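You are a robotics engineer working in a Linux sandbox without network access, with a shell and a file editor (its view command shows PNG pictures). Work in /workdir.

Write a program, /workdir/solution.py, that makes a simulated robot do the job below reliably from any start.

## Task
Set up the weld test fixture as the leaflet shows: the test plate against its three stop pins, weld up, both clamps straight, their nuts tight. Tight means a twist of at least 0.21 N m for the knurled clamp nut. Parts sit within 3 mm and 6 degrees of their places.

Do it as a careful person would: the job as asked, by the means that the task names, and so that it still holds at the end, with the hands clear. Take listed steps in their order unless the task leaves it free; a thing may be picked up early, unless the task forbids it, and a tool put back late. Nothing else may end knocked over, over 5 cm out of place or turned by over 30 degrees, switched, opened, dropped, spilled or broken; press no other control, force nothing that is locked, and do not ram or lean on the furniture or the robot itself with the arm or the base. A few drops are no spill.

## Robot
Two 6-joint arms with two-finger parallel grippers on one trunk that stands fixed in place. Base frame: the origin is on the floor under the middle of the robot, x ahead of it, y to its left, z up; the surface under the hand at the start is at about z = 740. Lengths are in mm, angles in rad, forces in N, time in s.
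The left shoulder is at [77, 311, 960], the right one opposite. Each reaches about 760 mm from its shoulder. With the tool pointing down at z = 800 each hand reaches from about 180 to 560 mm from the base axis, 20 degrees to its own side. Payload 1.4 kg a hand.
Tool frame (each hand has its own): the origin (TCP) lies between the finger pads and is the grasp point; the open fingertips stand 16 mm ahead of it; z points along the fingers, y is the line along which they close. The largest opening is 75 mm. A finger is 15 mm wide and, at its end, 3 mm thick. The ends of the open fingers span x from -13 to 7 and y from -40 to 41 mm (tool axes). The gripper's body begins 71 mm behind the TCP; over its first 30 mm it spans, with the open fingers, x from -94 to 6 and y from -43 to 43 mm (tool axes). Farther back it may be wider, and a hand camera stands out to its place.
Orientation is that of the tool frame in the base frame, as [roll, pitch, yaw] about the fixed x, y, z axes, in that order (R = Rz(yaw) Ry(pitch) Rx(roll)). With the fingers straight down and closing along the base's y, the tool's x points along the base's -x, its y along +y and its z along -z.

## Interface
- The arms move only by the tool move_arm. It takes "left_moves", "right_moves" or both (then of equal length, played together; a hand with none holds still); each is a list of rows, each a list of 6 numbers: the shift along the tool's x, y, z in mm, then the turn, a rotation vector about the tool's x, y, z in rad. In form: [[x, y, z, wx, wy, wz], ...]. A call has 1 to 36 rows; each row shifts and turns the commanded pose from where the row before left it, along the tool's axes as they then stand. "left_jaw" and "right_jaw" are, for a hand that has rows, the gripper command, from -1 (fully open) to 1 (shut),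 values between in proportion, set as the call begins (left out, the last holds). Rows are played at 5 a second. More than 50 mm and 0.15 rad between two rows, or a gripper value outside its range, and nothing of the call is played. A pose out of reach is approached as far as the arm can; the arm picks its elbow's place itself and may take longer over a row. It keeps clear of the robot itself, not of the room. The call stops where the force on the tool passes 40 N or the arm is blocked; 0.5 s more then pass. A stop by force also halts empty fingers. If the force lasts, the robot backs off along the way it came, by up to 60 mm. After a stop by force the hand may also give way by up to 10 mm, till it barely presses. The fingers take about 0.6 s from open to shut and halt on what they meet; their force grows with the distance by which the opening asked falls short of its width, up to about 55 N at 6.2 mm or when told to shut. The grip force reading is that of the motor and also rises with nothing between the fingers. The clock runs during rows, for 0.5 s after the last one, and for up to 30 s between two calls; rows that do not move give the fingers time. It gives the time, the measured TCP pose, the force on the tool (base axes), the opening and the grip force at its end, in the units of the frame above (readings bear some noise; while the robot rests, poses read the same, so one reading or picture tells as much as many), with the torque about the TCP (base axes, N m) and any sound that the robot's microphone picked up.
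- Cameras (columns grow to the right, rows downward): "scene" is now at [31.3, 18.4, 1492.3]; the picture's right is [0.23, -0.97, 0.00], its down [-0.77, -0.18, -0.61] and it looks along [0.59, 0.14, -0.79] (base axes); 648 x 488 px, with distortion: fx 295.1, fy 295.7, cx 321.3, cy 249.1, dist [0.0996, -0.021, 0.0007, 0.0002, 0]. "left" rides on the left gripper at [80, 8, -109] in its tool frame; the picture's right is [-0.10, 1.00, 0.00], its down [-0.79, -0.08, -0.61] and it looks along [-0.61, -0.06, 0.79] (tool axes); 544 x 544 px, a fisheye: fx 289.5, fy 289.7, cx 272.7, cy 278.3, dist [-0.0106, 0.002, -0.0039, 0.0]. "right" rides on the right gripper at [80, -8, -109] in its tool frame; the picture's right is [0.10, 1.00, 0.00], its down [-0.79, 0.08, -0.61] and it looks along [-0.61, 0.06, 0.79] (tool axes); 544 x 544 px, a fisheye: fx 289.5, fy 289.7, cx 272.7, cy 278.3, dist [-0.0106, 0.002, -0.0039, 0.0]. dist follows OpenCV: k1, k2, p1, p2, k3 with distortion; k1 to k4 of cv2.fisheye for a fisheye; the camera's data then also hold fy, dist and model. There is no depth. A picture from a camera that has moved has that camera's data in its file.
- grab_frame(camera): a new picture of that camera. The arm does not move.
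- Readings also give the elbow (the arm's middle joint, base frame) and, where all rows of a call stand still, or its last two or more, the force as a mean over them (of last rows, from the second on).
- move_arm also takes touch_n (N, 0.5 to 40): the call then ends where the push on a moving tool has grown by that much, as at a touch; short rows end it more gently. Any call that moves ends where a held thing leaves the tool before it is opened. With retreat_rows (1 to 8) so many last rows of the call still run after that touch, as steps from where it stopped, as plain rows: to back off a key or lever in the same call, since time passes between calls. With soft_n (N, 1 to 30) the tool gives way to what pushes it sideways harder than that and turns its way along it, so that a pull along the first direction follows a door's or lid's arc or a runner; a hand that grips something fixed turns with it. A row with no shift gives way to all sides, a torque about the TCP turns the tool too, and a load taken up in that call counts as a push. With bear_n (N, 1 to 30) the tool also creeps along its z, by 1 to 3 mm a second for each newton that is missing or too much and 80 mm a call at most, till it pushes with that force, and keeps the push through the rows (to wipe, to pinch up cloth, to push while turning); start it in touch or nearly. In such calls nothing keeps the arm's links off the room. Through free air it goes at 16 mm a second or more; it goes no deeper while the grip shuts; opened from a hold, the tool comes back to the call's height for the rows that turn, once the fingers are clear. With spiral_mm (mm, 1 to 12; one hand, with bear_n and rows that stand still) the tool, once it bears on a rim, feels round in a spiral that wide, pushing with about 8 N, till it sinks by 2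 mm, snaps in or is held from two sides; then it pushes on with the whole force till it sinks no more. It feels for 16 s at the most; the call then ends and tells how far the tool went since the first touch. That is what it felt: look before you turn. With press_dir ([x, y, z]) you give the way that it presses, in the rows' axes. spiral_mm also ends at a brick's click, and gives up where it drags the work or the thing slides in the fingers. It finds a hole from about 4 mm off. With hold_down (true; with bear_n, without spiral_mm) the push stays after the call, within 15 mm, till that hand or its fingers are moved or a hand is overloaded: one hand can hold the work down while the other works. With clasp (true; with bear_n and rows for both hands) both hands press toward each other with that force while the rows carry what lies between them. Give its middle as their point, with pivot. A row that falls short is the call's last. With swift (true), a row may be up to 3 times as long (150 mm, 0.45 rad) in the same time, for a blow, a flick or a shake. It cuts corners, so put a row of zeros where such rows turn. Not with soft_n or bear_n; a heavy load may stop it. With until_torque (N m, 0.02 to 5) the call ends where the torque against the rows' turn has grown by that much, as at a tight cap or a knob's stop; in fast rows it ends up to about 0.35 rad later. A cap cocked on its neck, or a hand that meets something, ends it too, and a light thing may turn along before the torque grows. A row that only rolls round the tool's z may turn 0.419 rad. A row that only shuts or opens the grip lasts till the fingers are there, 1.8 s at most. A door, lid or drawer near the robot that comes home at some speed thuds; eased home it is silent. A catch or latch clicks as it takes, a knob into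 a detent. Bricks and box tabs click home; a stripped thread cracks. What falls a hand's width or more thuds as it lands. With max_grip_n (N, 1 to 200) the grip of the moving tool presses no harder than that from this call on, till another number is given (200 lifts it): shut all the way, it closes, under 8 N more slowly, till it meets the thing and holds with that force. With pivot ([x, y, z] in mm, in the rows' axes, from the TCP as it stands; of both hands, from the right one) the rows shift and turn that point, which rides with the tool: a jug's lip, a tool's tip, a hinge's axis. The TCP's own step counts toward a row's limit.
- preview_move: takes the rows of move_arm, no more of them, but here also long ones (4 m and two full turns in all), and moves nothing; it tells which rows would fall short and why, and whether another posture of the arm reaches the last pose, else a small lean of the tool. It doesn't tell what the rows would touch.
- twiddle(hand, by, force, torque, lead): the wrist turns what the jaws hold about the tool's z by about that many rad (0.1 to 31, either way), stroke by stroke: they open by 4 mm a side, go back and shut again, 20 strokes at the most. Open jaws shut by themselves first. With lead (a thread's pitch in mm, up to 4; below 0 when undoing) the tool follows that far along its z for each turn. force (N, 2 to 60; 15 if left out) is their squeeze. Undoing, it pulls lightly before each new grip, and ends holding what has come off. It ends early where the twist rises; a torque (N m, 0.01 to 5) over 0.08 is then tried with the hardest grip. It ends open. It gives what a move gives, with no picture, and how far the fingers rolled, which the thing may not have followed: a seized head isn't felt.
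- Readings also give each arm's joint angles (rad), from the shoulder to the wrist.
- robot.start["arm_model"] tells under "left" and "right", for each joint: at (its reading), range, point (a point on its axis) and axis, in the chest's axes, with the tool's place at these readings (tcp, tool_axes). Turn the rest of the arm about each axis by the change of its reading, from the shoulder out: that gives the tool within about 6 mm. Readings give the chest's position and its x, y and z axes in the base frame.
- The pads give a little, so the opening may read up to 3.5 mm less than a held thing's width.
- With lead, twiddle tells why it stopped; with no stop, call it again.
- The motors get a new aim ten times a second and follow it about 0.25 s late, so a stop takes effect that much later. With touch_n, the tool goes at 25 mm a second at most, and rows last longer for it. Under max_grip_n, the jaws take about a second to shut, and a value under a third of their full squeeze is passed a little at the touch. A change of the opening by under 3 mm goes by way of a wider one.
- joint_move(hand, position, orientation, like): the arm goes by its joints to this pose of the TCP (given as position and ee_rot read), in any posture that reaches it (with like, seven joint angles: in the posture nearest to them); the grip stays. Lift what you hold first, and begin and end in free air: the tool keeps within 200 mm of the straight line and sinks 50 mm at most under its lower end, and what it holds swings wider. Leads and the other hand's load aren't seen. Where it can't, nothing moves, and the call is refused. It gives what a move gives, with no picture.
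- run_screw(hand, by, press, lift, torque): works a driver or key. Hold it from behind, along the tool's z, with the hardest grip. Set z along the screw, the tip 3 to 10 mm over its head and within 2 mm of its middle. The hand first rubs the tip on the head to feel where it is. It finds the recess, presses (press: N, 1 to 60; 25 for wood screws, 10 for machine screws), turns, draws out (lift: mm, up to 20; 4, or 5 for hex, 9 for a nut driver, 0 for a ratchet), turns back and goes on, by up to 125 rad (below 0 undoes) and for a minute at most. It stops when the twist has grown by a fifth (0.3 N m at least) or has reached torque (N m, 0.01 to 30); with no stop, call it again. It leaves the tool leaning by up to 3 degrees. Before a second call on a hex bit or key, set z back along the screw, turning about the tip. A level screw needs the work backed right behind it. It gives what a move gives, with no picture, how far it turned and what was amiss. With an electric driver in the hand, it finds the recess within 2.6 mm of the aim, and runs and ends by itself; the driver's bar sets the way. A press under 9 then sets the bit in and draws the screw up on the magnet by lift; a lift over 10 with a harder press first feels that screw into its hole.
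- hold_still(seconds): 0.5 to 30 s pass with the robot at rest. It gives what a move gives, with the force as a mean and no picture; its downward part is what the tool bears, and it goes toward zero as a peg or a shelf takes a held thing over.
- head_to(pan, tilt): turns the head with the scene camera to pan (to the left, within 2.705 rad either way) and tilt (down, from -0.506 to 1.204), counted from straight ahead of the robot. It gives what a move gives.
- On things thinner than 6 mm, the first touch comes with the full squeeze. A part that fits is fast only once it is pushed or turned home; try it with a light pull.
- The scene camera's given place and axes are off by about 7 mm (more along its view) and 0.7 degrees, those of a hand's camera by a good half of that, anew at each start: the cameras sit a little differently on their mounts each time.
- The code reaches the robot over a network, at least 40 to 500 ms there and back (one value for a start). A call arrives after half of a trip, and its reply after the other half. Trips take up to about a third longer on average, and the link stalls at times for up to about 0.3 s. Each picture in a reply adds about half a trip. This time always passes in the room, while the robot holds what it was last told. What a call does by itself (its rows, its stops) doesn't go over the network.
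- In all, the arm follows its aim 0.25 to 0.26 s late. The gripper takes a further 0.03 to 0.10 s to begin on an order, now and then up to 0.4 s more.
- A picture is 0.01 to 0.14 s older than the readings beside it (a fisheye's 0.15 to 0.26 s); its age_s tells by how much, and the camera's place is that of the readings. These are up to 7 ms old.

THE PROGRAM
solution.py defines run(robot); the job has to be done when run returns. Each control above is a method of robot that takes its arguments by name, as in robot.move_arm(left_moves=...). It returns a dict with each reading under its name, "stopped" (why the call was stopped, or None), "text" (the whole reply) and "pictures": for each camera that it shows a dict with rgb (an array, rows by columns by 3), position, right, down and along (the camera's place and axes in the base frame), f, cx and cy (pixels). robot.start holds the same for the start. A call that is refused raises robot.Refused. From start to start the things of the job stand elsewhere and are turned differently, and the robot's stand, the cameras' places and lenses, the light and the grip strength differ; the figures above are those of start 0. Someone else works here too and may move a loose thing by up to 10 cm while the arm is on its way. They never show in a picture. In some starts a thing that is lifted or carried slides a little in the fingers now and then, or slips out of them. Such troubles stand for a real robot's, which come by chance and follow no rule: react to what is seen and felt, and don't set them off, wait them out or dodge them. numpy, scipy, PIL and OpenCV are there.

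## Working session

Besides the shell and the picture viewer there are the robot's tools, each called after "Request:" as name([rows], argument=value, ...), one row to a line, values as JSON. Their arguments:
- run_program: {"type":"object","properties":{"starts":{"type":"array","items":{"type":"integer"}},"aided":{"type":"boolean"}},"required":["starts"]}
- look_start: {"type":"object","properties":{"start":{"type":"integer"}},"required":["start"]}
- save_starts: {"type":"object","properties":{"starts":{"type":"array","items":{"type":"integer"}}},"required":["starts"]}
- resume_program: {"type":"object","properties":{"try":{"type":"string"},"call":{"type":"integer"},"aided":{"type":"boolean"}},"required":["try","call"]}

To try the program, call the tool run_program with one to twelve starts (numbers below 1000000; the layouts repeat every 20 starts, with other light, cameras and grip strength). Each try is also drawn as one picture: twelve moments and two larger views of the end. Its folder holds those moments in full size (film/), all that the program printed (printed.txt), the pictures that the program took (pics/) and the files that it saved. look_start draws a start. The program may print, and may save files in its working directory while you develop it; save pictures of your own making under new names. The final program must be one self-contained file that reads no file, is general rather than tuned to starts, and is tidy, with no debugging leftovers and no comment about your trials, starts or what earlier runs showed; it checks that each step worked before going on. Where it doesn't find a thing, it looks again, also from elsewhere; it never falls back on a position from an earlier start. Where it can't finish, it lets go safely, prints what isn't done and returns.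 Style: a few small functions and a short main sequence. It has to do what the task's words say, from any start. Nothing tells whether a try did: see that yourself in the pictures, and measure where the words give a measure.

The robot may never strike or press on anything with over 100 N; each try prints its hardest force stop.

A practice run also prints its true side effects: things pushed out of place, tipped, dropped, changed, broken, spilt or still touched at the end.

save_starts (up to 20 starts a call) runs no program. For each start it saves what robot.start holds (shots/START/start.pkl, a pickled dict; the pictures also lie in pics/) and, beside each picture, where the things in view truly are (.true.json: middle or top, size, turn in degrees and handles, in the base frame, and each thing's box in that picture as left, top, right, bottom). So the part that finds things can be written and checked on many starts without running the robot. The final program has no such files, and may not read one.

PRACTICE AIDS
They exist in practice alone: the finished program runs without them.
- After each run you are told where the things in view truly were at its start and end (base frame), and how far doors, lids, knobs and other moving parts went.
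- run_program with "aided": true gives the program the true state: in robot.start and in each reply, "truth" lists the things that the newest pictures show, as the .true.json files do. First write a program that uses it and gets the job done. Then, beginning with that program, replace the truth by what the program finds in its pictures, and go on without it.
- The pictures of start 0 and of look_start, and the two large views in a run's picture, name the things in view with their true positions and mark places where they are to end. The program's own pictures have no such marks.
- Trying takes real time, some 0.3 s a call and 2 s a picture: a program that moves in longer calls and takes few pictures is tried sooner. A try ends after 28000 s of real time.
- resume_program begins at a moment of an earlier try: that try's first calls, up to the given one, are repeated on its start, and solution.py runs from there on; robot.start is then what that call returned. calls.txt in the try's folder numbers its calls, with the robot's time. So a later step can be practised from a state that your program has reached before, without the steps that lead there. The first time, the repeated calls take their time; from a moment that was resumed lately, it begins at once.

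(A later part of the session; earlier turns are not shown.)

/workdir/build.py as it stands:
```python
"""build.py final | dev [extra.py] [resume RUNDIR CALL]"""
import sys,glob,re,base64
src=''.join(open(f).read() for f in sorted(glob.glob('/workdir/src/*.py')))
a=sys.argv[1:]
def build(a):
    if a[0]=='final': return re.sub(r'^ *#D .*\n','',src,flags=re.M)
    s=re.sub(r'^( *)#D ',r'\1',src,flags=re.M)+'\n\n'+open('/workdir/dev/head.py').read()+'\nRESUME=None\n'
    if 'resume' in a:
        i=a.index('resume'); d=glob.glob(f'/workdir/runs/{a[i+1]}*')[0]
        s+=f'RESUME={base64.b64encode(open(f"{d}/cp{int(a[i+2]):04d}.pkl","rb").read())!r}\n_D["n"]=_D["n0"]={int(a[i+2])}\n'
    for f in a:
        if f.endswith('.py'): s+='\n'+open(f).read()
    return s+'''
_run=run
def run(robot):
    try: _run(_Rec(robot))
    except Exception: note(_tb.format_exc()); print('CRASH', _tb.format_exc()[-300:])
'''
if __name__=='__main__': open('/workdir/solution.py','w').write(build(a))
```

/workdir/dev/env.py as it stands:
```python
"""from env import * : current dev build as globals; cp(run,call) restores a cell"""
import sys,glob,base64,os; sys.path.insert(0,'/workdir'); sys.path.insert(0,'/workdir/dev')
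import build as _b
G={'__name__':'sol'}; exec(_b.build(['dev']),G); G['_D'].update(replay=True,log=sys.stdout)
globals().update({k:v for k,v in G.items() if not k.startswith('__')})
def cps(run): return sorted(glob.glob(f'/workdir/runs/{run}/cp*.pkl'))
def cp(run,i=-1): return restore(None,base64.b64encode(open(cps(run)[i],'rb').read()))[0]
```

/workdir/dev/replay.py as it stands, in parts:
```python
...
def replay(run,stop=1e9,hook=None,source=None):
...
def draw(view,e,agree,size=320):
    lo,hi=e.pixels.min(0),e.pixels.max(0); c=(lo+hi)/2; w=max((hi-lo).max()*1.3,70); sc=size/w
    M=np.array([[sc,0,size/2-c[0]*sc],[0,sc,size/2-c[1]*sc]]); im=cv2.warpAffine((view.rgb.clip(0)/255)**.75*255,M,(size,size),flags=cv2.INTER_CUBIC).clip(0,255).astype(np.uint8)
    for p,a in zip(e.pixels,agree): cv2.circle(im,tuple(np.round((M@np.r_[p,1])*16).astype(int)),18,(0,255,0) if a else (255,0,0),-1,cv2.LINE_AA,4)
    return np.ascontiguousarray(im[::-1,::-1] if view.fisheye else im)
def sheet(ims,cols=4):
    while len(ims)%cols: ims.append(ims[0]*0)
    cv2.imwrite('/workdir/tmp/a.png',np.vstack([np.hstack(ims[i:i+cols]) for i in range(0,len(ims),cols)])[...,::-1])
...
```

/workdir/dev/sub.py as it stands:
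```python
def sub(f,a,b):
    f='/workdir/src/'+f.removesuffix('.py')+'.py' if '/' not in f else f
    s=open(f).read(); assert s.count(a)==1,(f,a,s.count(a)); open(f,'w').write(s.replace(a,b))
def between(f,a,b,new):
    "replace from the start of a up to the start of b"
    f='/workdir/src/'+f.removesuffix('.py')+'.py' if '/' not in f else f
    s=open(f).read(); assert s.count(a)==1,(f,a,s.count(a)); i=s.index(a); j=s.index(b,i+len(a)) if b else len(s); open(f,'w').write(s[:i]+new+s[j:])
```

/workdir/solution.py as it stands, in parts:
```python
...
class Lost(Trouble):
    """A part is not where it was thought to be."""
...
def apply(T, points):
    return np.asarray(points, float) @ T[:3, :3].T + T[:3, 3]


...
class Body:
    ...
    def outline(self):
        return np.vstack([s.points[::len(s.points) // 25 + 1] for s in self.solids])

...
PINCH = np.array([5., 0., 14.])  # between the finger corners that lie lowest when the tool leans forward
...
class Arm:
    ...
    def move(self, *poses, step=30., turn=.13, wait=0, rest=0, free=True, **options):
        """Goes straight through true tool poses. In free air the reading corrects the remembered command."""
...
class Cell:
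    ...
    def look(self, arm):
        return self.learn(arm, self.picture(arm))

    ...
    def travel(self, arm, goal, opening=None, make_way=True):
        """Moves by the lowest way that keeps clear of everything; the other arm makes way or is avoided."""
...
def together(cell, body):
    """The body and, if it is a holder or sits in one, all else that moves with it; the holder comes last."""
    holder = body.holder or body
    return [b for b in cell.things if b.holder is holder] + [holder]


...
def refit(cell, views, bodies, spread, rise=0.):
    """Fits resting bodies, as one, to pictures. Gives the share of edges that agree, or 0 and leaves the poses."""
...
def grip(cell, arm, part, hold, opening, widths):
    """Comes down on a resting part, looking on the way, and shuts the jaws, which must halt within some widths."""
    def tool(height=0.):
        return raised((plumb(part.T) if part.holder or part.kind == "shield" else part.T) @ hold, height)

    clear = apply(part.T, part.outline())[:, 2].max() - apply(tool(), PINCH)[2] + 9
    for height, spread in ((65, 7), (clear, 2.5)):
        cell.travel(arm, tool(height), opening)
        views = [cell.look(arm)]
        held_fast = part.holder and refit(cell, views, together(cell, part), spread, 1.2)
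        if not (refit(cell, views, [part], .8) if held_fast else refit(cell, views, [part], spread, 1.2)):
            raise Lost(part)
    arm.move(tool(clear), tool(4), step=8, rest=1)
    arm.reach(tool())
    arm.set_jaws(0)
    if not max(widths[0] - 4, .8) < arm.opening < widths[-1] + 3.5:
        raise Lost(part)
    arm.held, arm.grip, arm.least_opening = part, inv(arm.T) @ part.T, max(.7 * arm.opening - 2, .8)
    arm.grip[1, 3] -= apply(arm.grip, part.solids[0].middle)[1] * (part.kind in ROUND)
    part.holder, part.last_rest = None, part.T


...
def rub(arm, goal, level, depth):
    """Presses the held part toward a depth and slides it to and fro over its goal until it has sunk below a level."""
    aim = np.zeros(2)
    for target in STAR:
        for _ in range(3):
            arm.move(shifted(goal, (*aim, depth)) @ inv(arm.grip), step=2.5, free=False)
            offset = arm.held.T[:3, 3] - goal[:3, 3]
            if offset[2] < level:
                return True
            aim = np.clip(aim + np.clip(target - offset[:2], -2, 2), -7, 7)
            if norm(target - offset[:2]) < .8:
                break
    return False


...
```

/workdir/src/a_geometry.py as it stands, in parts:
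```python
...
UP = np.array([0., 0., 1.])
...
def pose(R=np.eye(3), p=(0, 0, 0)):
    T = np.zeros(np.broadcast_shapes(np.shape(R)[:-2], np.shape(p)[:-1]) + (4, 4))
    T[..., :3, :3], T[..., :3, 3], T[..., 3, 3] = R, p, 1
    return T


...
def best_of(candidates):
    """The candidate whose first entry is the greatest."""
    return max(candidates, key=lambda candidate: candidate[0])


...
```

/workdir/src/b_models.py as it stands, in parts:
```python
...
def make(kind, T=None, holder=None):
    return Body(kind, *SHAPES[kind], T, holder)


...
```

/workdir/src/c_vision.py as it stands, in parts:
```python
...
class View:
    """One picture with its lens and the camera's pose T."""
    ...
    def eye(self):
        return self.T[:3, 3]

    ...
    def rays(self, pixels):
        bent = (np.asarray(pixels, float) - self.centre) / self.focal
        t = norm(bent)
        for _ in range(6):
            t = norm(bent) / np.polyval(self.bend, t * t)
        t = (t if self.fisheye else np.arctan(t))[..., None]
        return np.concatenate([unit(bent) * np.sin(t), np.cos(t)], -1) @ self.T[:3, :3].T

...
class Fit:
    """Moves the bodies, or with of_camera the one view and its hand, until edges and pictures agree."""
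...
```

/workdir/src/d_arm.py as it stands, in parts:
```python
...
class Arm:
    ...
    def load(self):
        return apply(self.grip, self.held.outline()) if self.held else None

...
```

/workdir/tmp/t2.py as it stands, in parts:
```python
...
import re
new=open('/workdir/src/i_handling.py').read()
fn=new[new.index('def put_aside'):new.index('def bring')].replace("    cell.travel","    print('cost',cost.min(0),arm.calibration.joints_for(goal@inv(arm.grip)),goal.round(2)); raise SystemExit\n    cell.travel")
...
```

View /workdir/tmp/a.png

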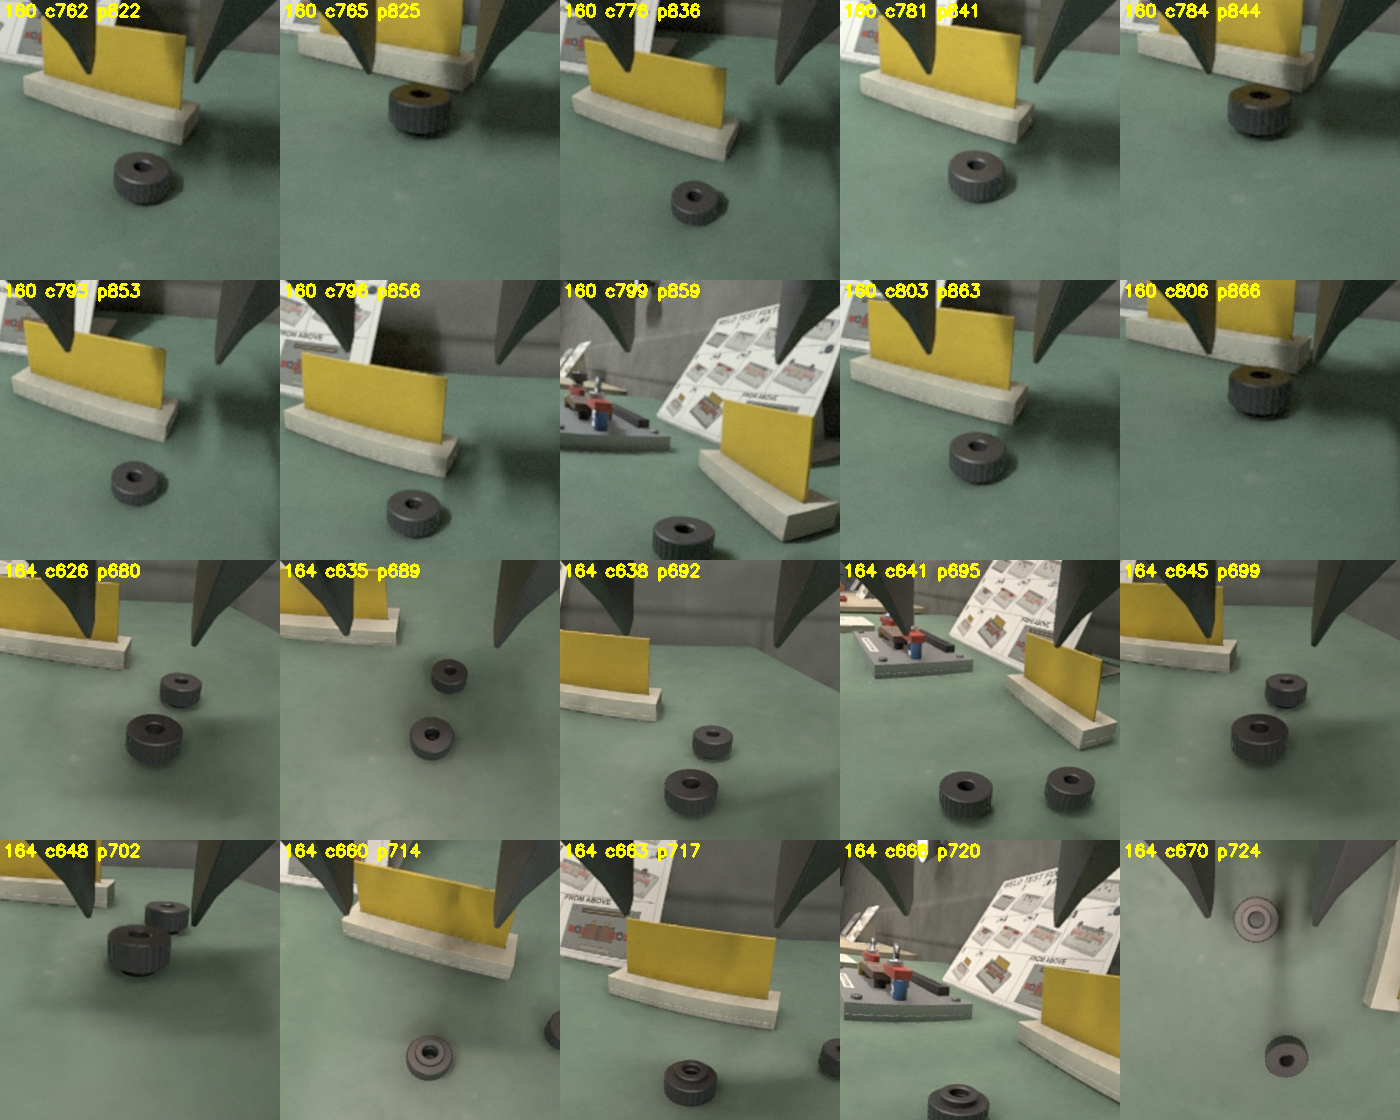

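```bash
cd /workdir && export OMP_NUM_THREADS=1 OPENBLAS_NUM_THREADS=1 && cat runs/043_start160/pics/825_right.json | head -c 700; echo; cat > tmp/ev3.py <<'EOF'
import sys,json,cv2; sys.path.insert(0,'/workdir'); sys.path.insert(0,'/workdir/dev'); sys.argv=['x']
from env import *
import replay
ims=[]
for st,p,(u,v) in ((160,822,(142,178)),(160,825,(140,110)),(160,844,(140,112)),(160,866,(140,112)),(164,680,(154,180)),(164,689,(152,178)),(164,699,(139,180)),(164,702,(139,110))):
    j=json.load(open(f'runs/043_start{st}/pics/{p}_right.json')); j['rgb']=cv2.imread(f'runs/043_start{st}/pics/{p}_right.png')[...,::-1]
    V=View(j); px=np.array([543-(u+132),543-(v+224)]); ray=V.rays(px); res=[]
    for z in (735,742,750,758,765):
        c=V.eye+ray*(z-V.eye[2])/ray[2]; b=make('nut',pose(p=c-11*UP))
        for s in (3,1.5): f=Fit([V],[b],[],np.array([s,s,s,.03,.03,0]),frame=pose(p=b.T[:3,3]))
        res.append((f.share,f,b.T[2,3]))
    s,f,z=best_of(res); print(st,p,['%.2f'%r[0] for r in res],z); ims.append(replay.draw(V,f.sets[0],f.agree,250))
replay.sheet(ims)
EOF
rm -f tmp/a.png; python3 tmp/ev3.py; grep -h -B1 "TROUBLE the .* is not where it was .*'grip'\]" runs/0{20,21,22,23,24,25,39,40}_start*/log.txt | grep refit | awk '{print $3,$4}' | sort | tr '\n' ';'
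```

```text
{"position": [463.8, -308.7, 811.1], "right": [-0.1327, 0.989, -0.0643], "down": [0.2441, 0.0954, 0.965], "along": [0.9606, 0.1124, -0.2541], "f": 289.5, "cx": 272.7, "cy": 278.3, "fy": 289.7, "dist": [-0.0106, 0.002, -0.0039, 0.0], "model": "fisheye", "age_s": 0.161}
160 822 ['0.71', '0.71', '0.70', '0.51', '0.38'] 729.1130282216737
160 825 ['0.34', '0.38', '0.37', '0.27', '0.26'] 736.1247082160886
160 844 ['0.35', '0.32', '0.39', '0.30', '0.23'] 738.2262034132335
160 866 ['0.41', '0.43', '0.36', '0.29', '0.27'] 728.8549632304846
164 680 ['0.88', '0.88', '0.87', '0.88', '0.41'] 731.9239087762767
164 689 ['0.96', '0.96', '0.95', '0.95', '0.96'] 736.5851649594243
164 699 ['0.89', '0.88', '0.88', '0.90', '0.47'] 732.7302691109359
164 702 ['0.44', '0.74', '0.39', '0.39', '0.22'] 731.7630156169063
clamp 0.00/0;clamp 0.00/0;clamp 0.00/0;clamp 0.00/0;clamp 0.00/0;clamp 0.00/0;clamp 0.00/0;clamp 0.01/0;clamp 0.03/2;clamp 0.09/9;plate 0.04/5;plate 0.07/10;plate 0.12/16;plate 0.19/24;plate 0.27/29;plate 0.40/40;shield 0.30/9;shield 0.32/11;shield 0.39/12;washer 0.00/0;washer 0.00/0;washer 0.11/9;washer 0.15/11;washer 0.25/19;washer 0.26/21;washer 0.36/28;washer 0.39/31;washer 0.44/34;
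```

View /workdir/tmp/a.png

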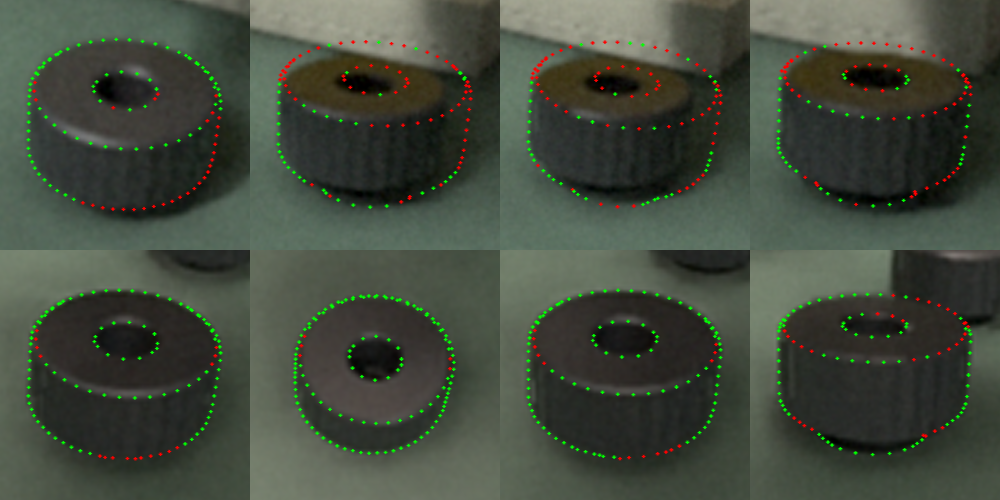

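```bash
cd /workdir && python3 - <<'EOF'
C=[l.split() for l in open('runs/043_start177/calls.txt')]
for lo,hi in ((606,662),(735,800),(850,900)):
    print(' '.join(f"{c[0] if int(c[0])%10==0 else ''}{c[3][0]}{float(c[1])-float(b[1]):.1f}" for b,c in zip(C[lo-2:hi],C[lo-1:hi]))); print()
EOF
for s in 138 155; do grep -B7 -A12 "TROUBLE" runs/040_start$s/log.txt | grep -v "travel\|presence" | cut -c1-150; echo; done; grep -h "STOP" runs/0{20,21,22,23,24,25,39,40}_start*/log.txt | cut -c1-120 | head
```

```text
m0.9 m0.8 m2.7 m1.5 610h1.1 h1.2 g0.1 g0.3 m9.0 m3.6 m2.7 m1.0 m1.1 m1.0 620m0.9 m0.8 m0.9 m0.8 m0.9 m0.8 m0.9 m0.8 m0.8 m0.9 630m0.8 m0.9 m1.1 m0.8 m0.8 m0.9 m0.8 m0.9 m1.0 m0.9 640m0.8 m1.1 m0.8 m0.9 m0.8 m0.8 m0.9 m1.1 m0.8 m0.9 650m0.8 m0.8 m0.9 m1.0 m0.9 m2.6 m1.7 h1.1 h1.1 g0.2 660g0.3 m9.2 m3.5

h1.1 g0.1 g0.4 m1.9 m1.8 740m2.2 m1.7 h1.1 h1.2 g0.1 g0.3 g0.5 g0.3 m1.8 m7.9 750m2.1 m3.8 h1.2 g0.1 m8.1 m4.8 h1.2 g0.1 m7.5 m7.3 760m7.7 m7.3 m7.7 m7.2 h1.2 g0.1 m7.3 m7.2 m7.5 m7.3 770m7.0 m7.3 h1.2 g0.1 m7.3 m7.1 m7.1 m7.2 m7.1 m7.3 780h1.1 g0.2 m7.3 m7.3 m7.6 m7.1 m7.5 m7.2 h1.2 g0.1 790m7.4 m7.2 m7.5 m7.3 m7.8 m7.2 h1.2 g0.1 m7.3 m7.3 800m4.5

850g0.4 g0.3 m1.6 m7.1 m3.9 h1.1 g0.1 m8.1 m4.5 h1.1 860h1.2 g0.1 m7.9 m7.7 m7.0 m7.7 m7.1 m7.7 h1.1 g0.1 870m7.3 m8.2 m7.4 m7.6 m7.7 m7.6 h1.2 g0.1 m7.9 m7.9 880m7.5 m7.7 m7.6 m7.7 h1.1 g0.2 m7.3 m8.0 m7.5 m7.6 890m7.1 m7.7 h1.2 g0.2 m7.7 m7.7 m7.6 m8.2 m7.0 m7.7 900h1.1

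769 CHECKPOINT nut
769 STEP shield [70.6  0.   0. ]
769   shield plan 5.6 turn -7 [ 471 -278  805] h66 t66
774   look right 0.78/69 [-1.   0.8  0.3  0.   0.   0.1]
774   refit stand 0.61/46 [-1.9 -7.8  1.8  0.  -0.  -0.4] [ 495.1 -233.9  762.9]
774   refit shield 0.32/11 [-0.5  0.2 -0.  -0.7 -2.  -0.1] [ 494.6 -233.7  748.9]
774 TROUBLE the shield is not where it was ['do_step', 'set_shield', 'take_shield', 'grip_shield', 'grip']
781   look right 0.70/101 [ 0.3 -0.6  0.3 -0.  -0.  -0.1]
781   find shield [('0.59', array([ 500., -235.])), ('0.59', array([ 500., -235.]))]
784   look right 0.72/101 [-0.2  0.6  0.1 -0.   0.   0.1]
789   look left False [0. 0. 0. 0. 0. 0.]
789   pin down shield 0.94 [ 493.6 -232.   783.6] [-4.6 -0.  99.9]

833   refit shield 0.97/33 [ 0.5 -0.   0.   0.3 -1.1  0.1] [ 686.3 -248.5  747.8]
835   at grasp [ 0.9 -0.2  1.7 -0.2 -0.3  0.1] [-0.4 -0.3  1.3]
836   closed [ 3.2 -1.1  1.6 -0.5 -0.9  0.1] [-2.3  1.   1.3] 2.3
839   DRAG [-30.   0.   0.] [-27.5  -0.8] [ 7.5 -3.6  0.1]
840   lean [ 0.   0.  13.  -0.1 -8.  -0. ]
841 STOPPED stopped in row 8 (right hand): the held thing left the tool; the commanded pose is now the measured one
849   look right 0.75/57 [ 0.8 -1.9  0.5 -0.1 -0.  -0.1]
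849   find shield []
852   find shield [('0.81', array([ 683., -265.]))]
855   look right False [0. 0. 0. 0. 0. 0.]
858   look right 0.83/77 [-0.3  1.   0.9  0.  -0.1  0. ]

733 STOPPED stopped in row 9 (right hand): the held thing left the tool; the commanded pose is now the measured one
634 STOPPED stopped in row 10 (left hand): the held thing left the tool; the commanded pose is now the measured one
890 STOPPED stopped in row 5 (right hand): the held thing left the tool; the commanded pose is now the measured one
918 STOPPED stopped in row 3 (right hand): the force on the tool passed its limit at 40 N (the readings are from after t
283 STOPPED stopped in row 7 (left hand): the force on the tool passed its limit at 40 N (the readings are from after th
285 STOPPED stopped in row 4 (left hand): the force on the tool passed its limit at 40 N (the readings are from after th
432 STOPPED stopped in row 24 (left hand): the held thing left the tool; the commanded pose is now the measured one
911 STOPPED stopped in row 18 (right hand): the force on the tool passed its limit at 40 N (the readings are from after 
912 STOPPED stopped in row 2 (right hand): the force on the tool passed its limit at 46 N (the readings are from after t
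913 STOPPED stopped in row 2 (right hand): the force on the tool passed its limit at 56 N (the readings are from after t
```

```bash
cd /workdir && python3 - <<'EOF'
C=[l.split() for l in open('runs/043_start177/calls.txt')]
for lo,hi in ((797,815),(900,1000)):
    print(' '.join(f"{c[0] if int(c[0])%10==0 else ''}{c[3][0]}{float(c[1])-float(b[1]):.1f}" for b,c in zip(C[lo-2:hi],C[lo-1:hi]))); print()
EOF
for f in $(grep -l "STOPPED.*force" runs/0{20,21,22,23,24,25,39,40}_start*/log.txt); do echo $f $(awk '/STEP/{s=$3} /STOPPED.*force/{match($0,/at [0-9]+ N/); printf "%s:%s:%s(%s) ",$1,s,substr($0,RSTART+3,RLENGTH-5),p} {p=$2}' $f); done
```

```text
g0.1 m7.3 m7.3 800m4.5 m4.4 m4.5 m1.4 m1.7 m1.9 m7.3 h1.1 h1.2 g0.1 810g0.4 g0.4 g0.4 g0.4 g0.4 m6.4

900h1.1 g0.2 m7.3 m7.6 m4.5 m4.5 m4.4 m1.5 m1.6 m7.6 910h1.2 h1.1 g0.1 g0.4 g0.4 g0.3 g0.5 g0.3 m1.7 m4.2 920h1.1 h1.1 g0.1 m1.8 h1.1 g0.2 m1.9 m0.8 m1.7 m2.8 930m2.3 m4.9 m5.5 h1.2 g0.1 g0.3 m2.6 h1.1 h1.1 g0.2 940g0.3 m1.5 m1.0 m1.1 m1.0 m1.0 h1.2 h1.1 g0.2 g0.3 950m1.9 h1.1 h1.2 g0.1 g0.3 m1.9 h1.1 h1.2 g0.1 g0.3 960m1.7 h1.2 h1.1 g0.2 g0.3 m1.8 m1.1 m2.2 m2.3 m1.4 970m3.7 m2.9 m3.7 m2.4 h1.1 h1.2 g0.1 g0.3 m2.6 m1.4 980m4.1 h1.1 h1.1 g0.2 g0.3 g1.7 g0.3 m2.9 m1.7 h1.1 990h1.1 g0.2 g0.3 m3.5 m5.2 h1.1 h1.2 g0.1 m5.4 m7.9 1000m0.9

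runs/020_start67/log.txt 918:shield:40(at)
runs/020_start79/log.txt 283:plate:40(travel) 285:plate:40(TROUBLE)
runs/021_start88/log.txt 911:shield:40(look) 912:shield:46(short) 913:shield:56(short) 914:shield:46(short) 915:shield:56(short)
runs/024_start103/log.txt 898:shield:40(leans) 902:shield:40(leans) 906:shield:40(leans) 910:shield:40(leans) 916:shield:40(TROUBLE)
runs/024_start104/log.txt 328:plate:40(closed) 330:plate:40(STOPPED) 332:plate:40(TROUBLE)
```

```bash
cd /workdir && export OMP_NUM_THREADS=1 OPENBLAS_NUM_THREADS=1 && cat > tmp/ev2.py <<'EOF'
import glob,os,cv2,numpy as np,sys,json
rows=[]
for st,lo,hi in ((177,555,661),):
    d=f'runs/043_start{st}'; C=[l.split() for l in open(d+'/calls.txt')]
    P=sorted(glob.glob(d+'/pics/*.png'),key=lambda p:int(os.path.basename(p).split('_')[0]))[3:]
    G=[c for c in C if c[3]=='grab_frame']
    print(st,' '.join(f"{c[0] if int(c[0])%10==0 else ''}{c[3][0]}{float(c[1])-float(b[1]):.1f}" for b,c in zip(C[lo-2:610],C[lo-1:610])))
    ims=[]
    for c,p in zip(G,P):
        if lo<=int(c[0])<=hi:
            j=json.load(open(p[:-3]+'json')); print(c[0],p[-9:],j['position'],j['along'])
            im=cv2.imread(p)[::-1,::-1][224:474,147:397].copy(); im=cv2.resize(((im/255)**.7*255).astype(np.uint8),(340,340))
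            cv2.putText(im,f'{st} c{c[0]} {os.path.basename(p)[:-4]}',(3,16),0,.55,(0,255,255),2); ims.append(im)
    ims=(ims+[ims[0]*0]*8)[:8]; rows+=[np.hstack(ims[:4]),np.hstack(ims[4:])]
cv2.imwrite('tmp/a.png',np.vstack(rows))
EOF
rm -f tmp/a.png; python3 tmp/ev2.py
```

```text
177 m1.5 m1.6 m3.6 m3.2 h1.1 560g0.1 g0.4 m2.3 h1.2 h1.1 g0.1 g0.4 m2.7 m0.9 m0.8 570m0.9 m2.8 m2.4 m2.6 m2.9 m2.6 m1.1 m0.8 m0.8 m0.9 580m0.8 m1.1 m0.8 m0.9 m1.0 m0.9 m0.8 m1.1 m0.8 m0.9 590m0.8 m1.0 m0.9 m0.8 m1.1 m0.8 m0.9 m0.8 m0.9 m0.8 600m1.1 m0.8 m0.9 m0.8 m0.9 m0.8 m0.9 m0.8 m2.7 m1.5 610h1.1
560 _left.png [485.0, 147.1, 955.5] [0.2524, -0.9526, -0.1702]
561 right.png [436.0, -139.8, 865.0] [0.8893, 0.4573, -0.0076]
565 _left.png [485.0, 147.1, 955.6] [0.2525, -0.9526, -0.1701]
566 right.png [438.0, -135.9, 856.1] [0.888, 0.4597, 0.0096]
612 _left.png [486.2, 147.0, 956.6] [0.2535, -0.9526, -0.1681]
613 right.png [442.0, -134.4, 849.6] [0.8852, 0.4641, 0.0312]
659 _left.png [486.1, 147.0, 956.4] [0.2533, -0.9526, -0.1687]
660 right.png [457.8, -129.5, 896.2] [0.8338, 0.4328, -0.3427]
```

View /workdir/tmp/a.png

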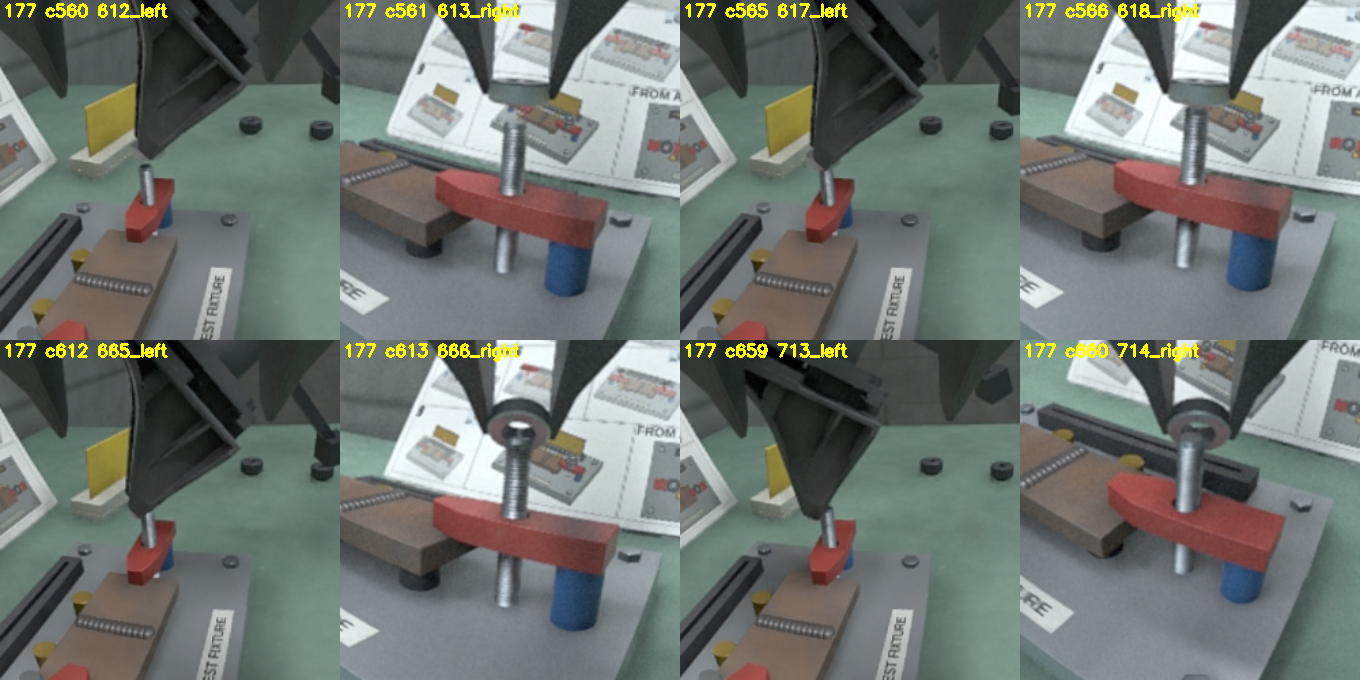

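```bash
cd /workdir && export OMP_NUM_THREADS=1 OPENBLAS_NUM_THREADS=1 && cat > tmp/e5.py <<'EOF'
import sys; sys.path.insert(0,'/workdir/dev')
from sub import *
between('i_handling','    clear = apply(part.T, part.outline())','    arm.move(tool(clear), tool(4)','''    def seen_from(height, spread):
        cell.travel(arm, tool(height), opening)
        views = [cell.look(arm)]
        held_fast = part.holder and refit(cell, views, together(cell, part), spread, 1.2)
        return refit(cell, views, [part], .8) if held_fast else refit(cell, views, [part], spread, 1.2)

    clear = apply(part.T, part.outline())[:, 2].max() - apply(tool(), PINCH)[2] + 9
    if not (seen_from(65, 7) and (seen_from(clear, 2.5) or seen_from(clear + 25, 2.5))):  # from low down, a glossy top mirrors
        raise Lost(part)
''')
sub('i_handling','''            if offset[2] < level:
                return True
''','''            if offset[2] < level or arm.stopped:
                return offset[2] < level
''')
EOF
python3 tmp/e5.py && cat > tmp/r4.py <<'EOF'
import sys; sys.path.insert(0,'/workdir/dev'); sys.path.insert(0,'/workdir'); sys.argv=['x']
import replay, build
open('/workdir/tmp/replay.log','w').close()
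g=replay.replay('040_start162',140,None,build.build(['dev'])); print(g['_D']['n'],list(g['frames']))
EOF
python3 tmp/r4.py; grep -c RESULT tmp/replay.log; python3 build.py final && diff old/final_043.py solution.py; grep -n "#" solution.py | grep -v "# -----" | cut -c1-170
```

```text
141 ['replay', 'run', 'assemble', 'do_step', 'set_round', 'mate', 'rub', 'move', 'play', 'call']
2
1324,1325c1324
<     clear = apply(part.T, part.outline())[:, 2].max() - apply(tool(), PINCH)[2] + 9
<     for height, spread in ((65, 7), (clear, 2.5)):
---
>     def seen_from(height, spread):
1329,1330c1328,1332
<         if not (refit(cell, views, [part], .8) if held_fast else refit(cell, views, [part], spread, 1.2)):
<             raise Lost(part)
---
>         return refit(cell, views, [part], .8) if held_fast else refit(cell, views, [part], spread, 1.2)
> 
>     clear = apply(part.T, part.outline())[:, 2].max() - apply(tool(), PINCH)[2] + 9
>     if not (seen_from(65, 7) and (seen_from(clear, 2.5) or seen_from(clear + 25, 2.5))):  # from low down, a glossy top mirrors
>         raise Lost(part)
1414,1415c1416,1417
<             if offset[2] < level:
<                 return True
---
>             if offset[2] < level or arm.stopped:
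>                 return offset[2] < level
106:COLOURS = dict(  # of level and of upright faces
208:        self.holder = holder  # the rack or stand that it sits in
209:        self.last_rest = None  # where it was picked up
229:BLOCK = 22.  # height of the fixture's base and of both racks; their frames lie in their top faces
237:THREAD_TOP, PITCH = 54.6, 1.5  # where a nut's underside is when its thread takes
273:PINCH = np.array([5., 0., 14.])  # between the finger corners that lie lowest when the tool leans forward
882:        self.displaced = {}  # where things stood before the work shifted them
939:            radii = np.r_[radii, np.full(len(load), 8)]  # the arm sags under it
1138:        with contextlib.suppress(Trouble):  # each is looked for more closely when its turn comes
1146:HARD = 30.  # effort from which a pose counts as out of reach
1224:            via[:, :stops.shape[1]] = np.inf  # a peg does not stand on its shank
1276:    for i in itertools.takewhile(bool, ranked[:20]):  # those that are better than staying
1331:    if not (seen_from(65, 7) and (seen_from(clear, 2.5) or seen_from(clear + 25, 2.5))):  # from low down, a glossy top mirrors
1449:NOSE = np.array([-3.6, 0., 15.4])  # the edge of the shut fingertips that leads when the tool leans forward
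1601:        if gaps.min() < -4.5:  # more than the pins' play allows
1625:        turn, before = turn_from(seat, part) - .7 * DEG, turn  # the nut will drag it a little clockwise
1677:        twist = twists[-1] - np.median(twists)  # less the joints' friction
1807:    for _ in range(5):  # down onto the rail behind the slot
1810:    while right > 1.6 and aim[0] > -20:  # back until the corner is in the slot
1813:    for _ in range(4):  # along to the slot's end, and rocking the other corner down
1853:    if inside.all():  # the slot leaves it little else than to lean
1973:    elif part.kind in ("clamp", "washer", "shield"):  # these are the same either way up
2075:    except Exception as trouble:  # whatever it is, the hands must still let go safely
```

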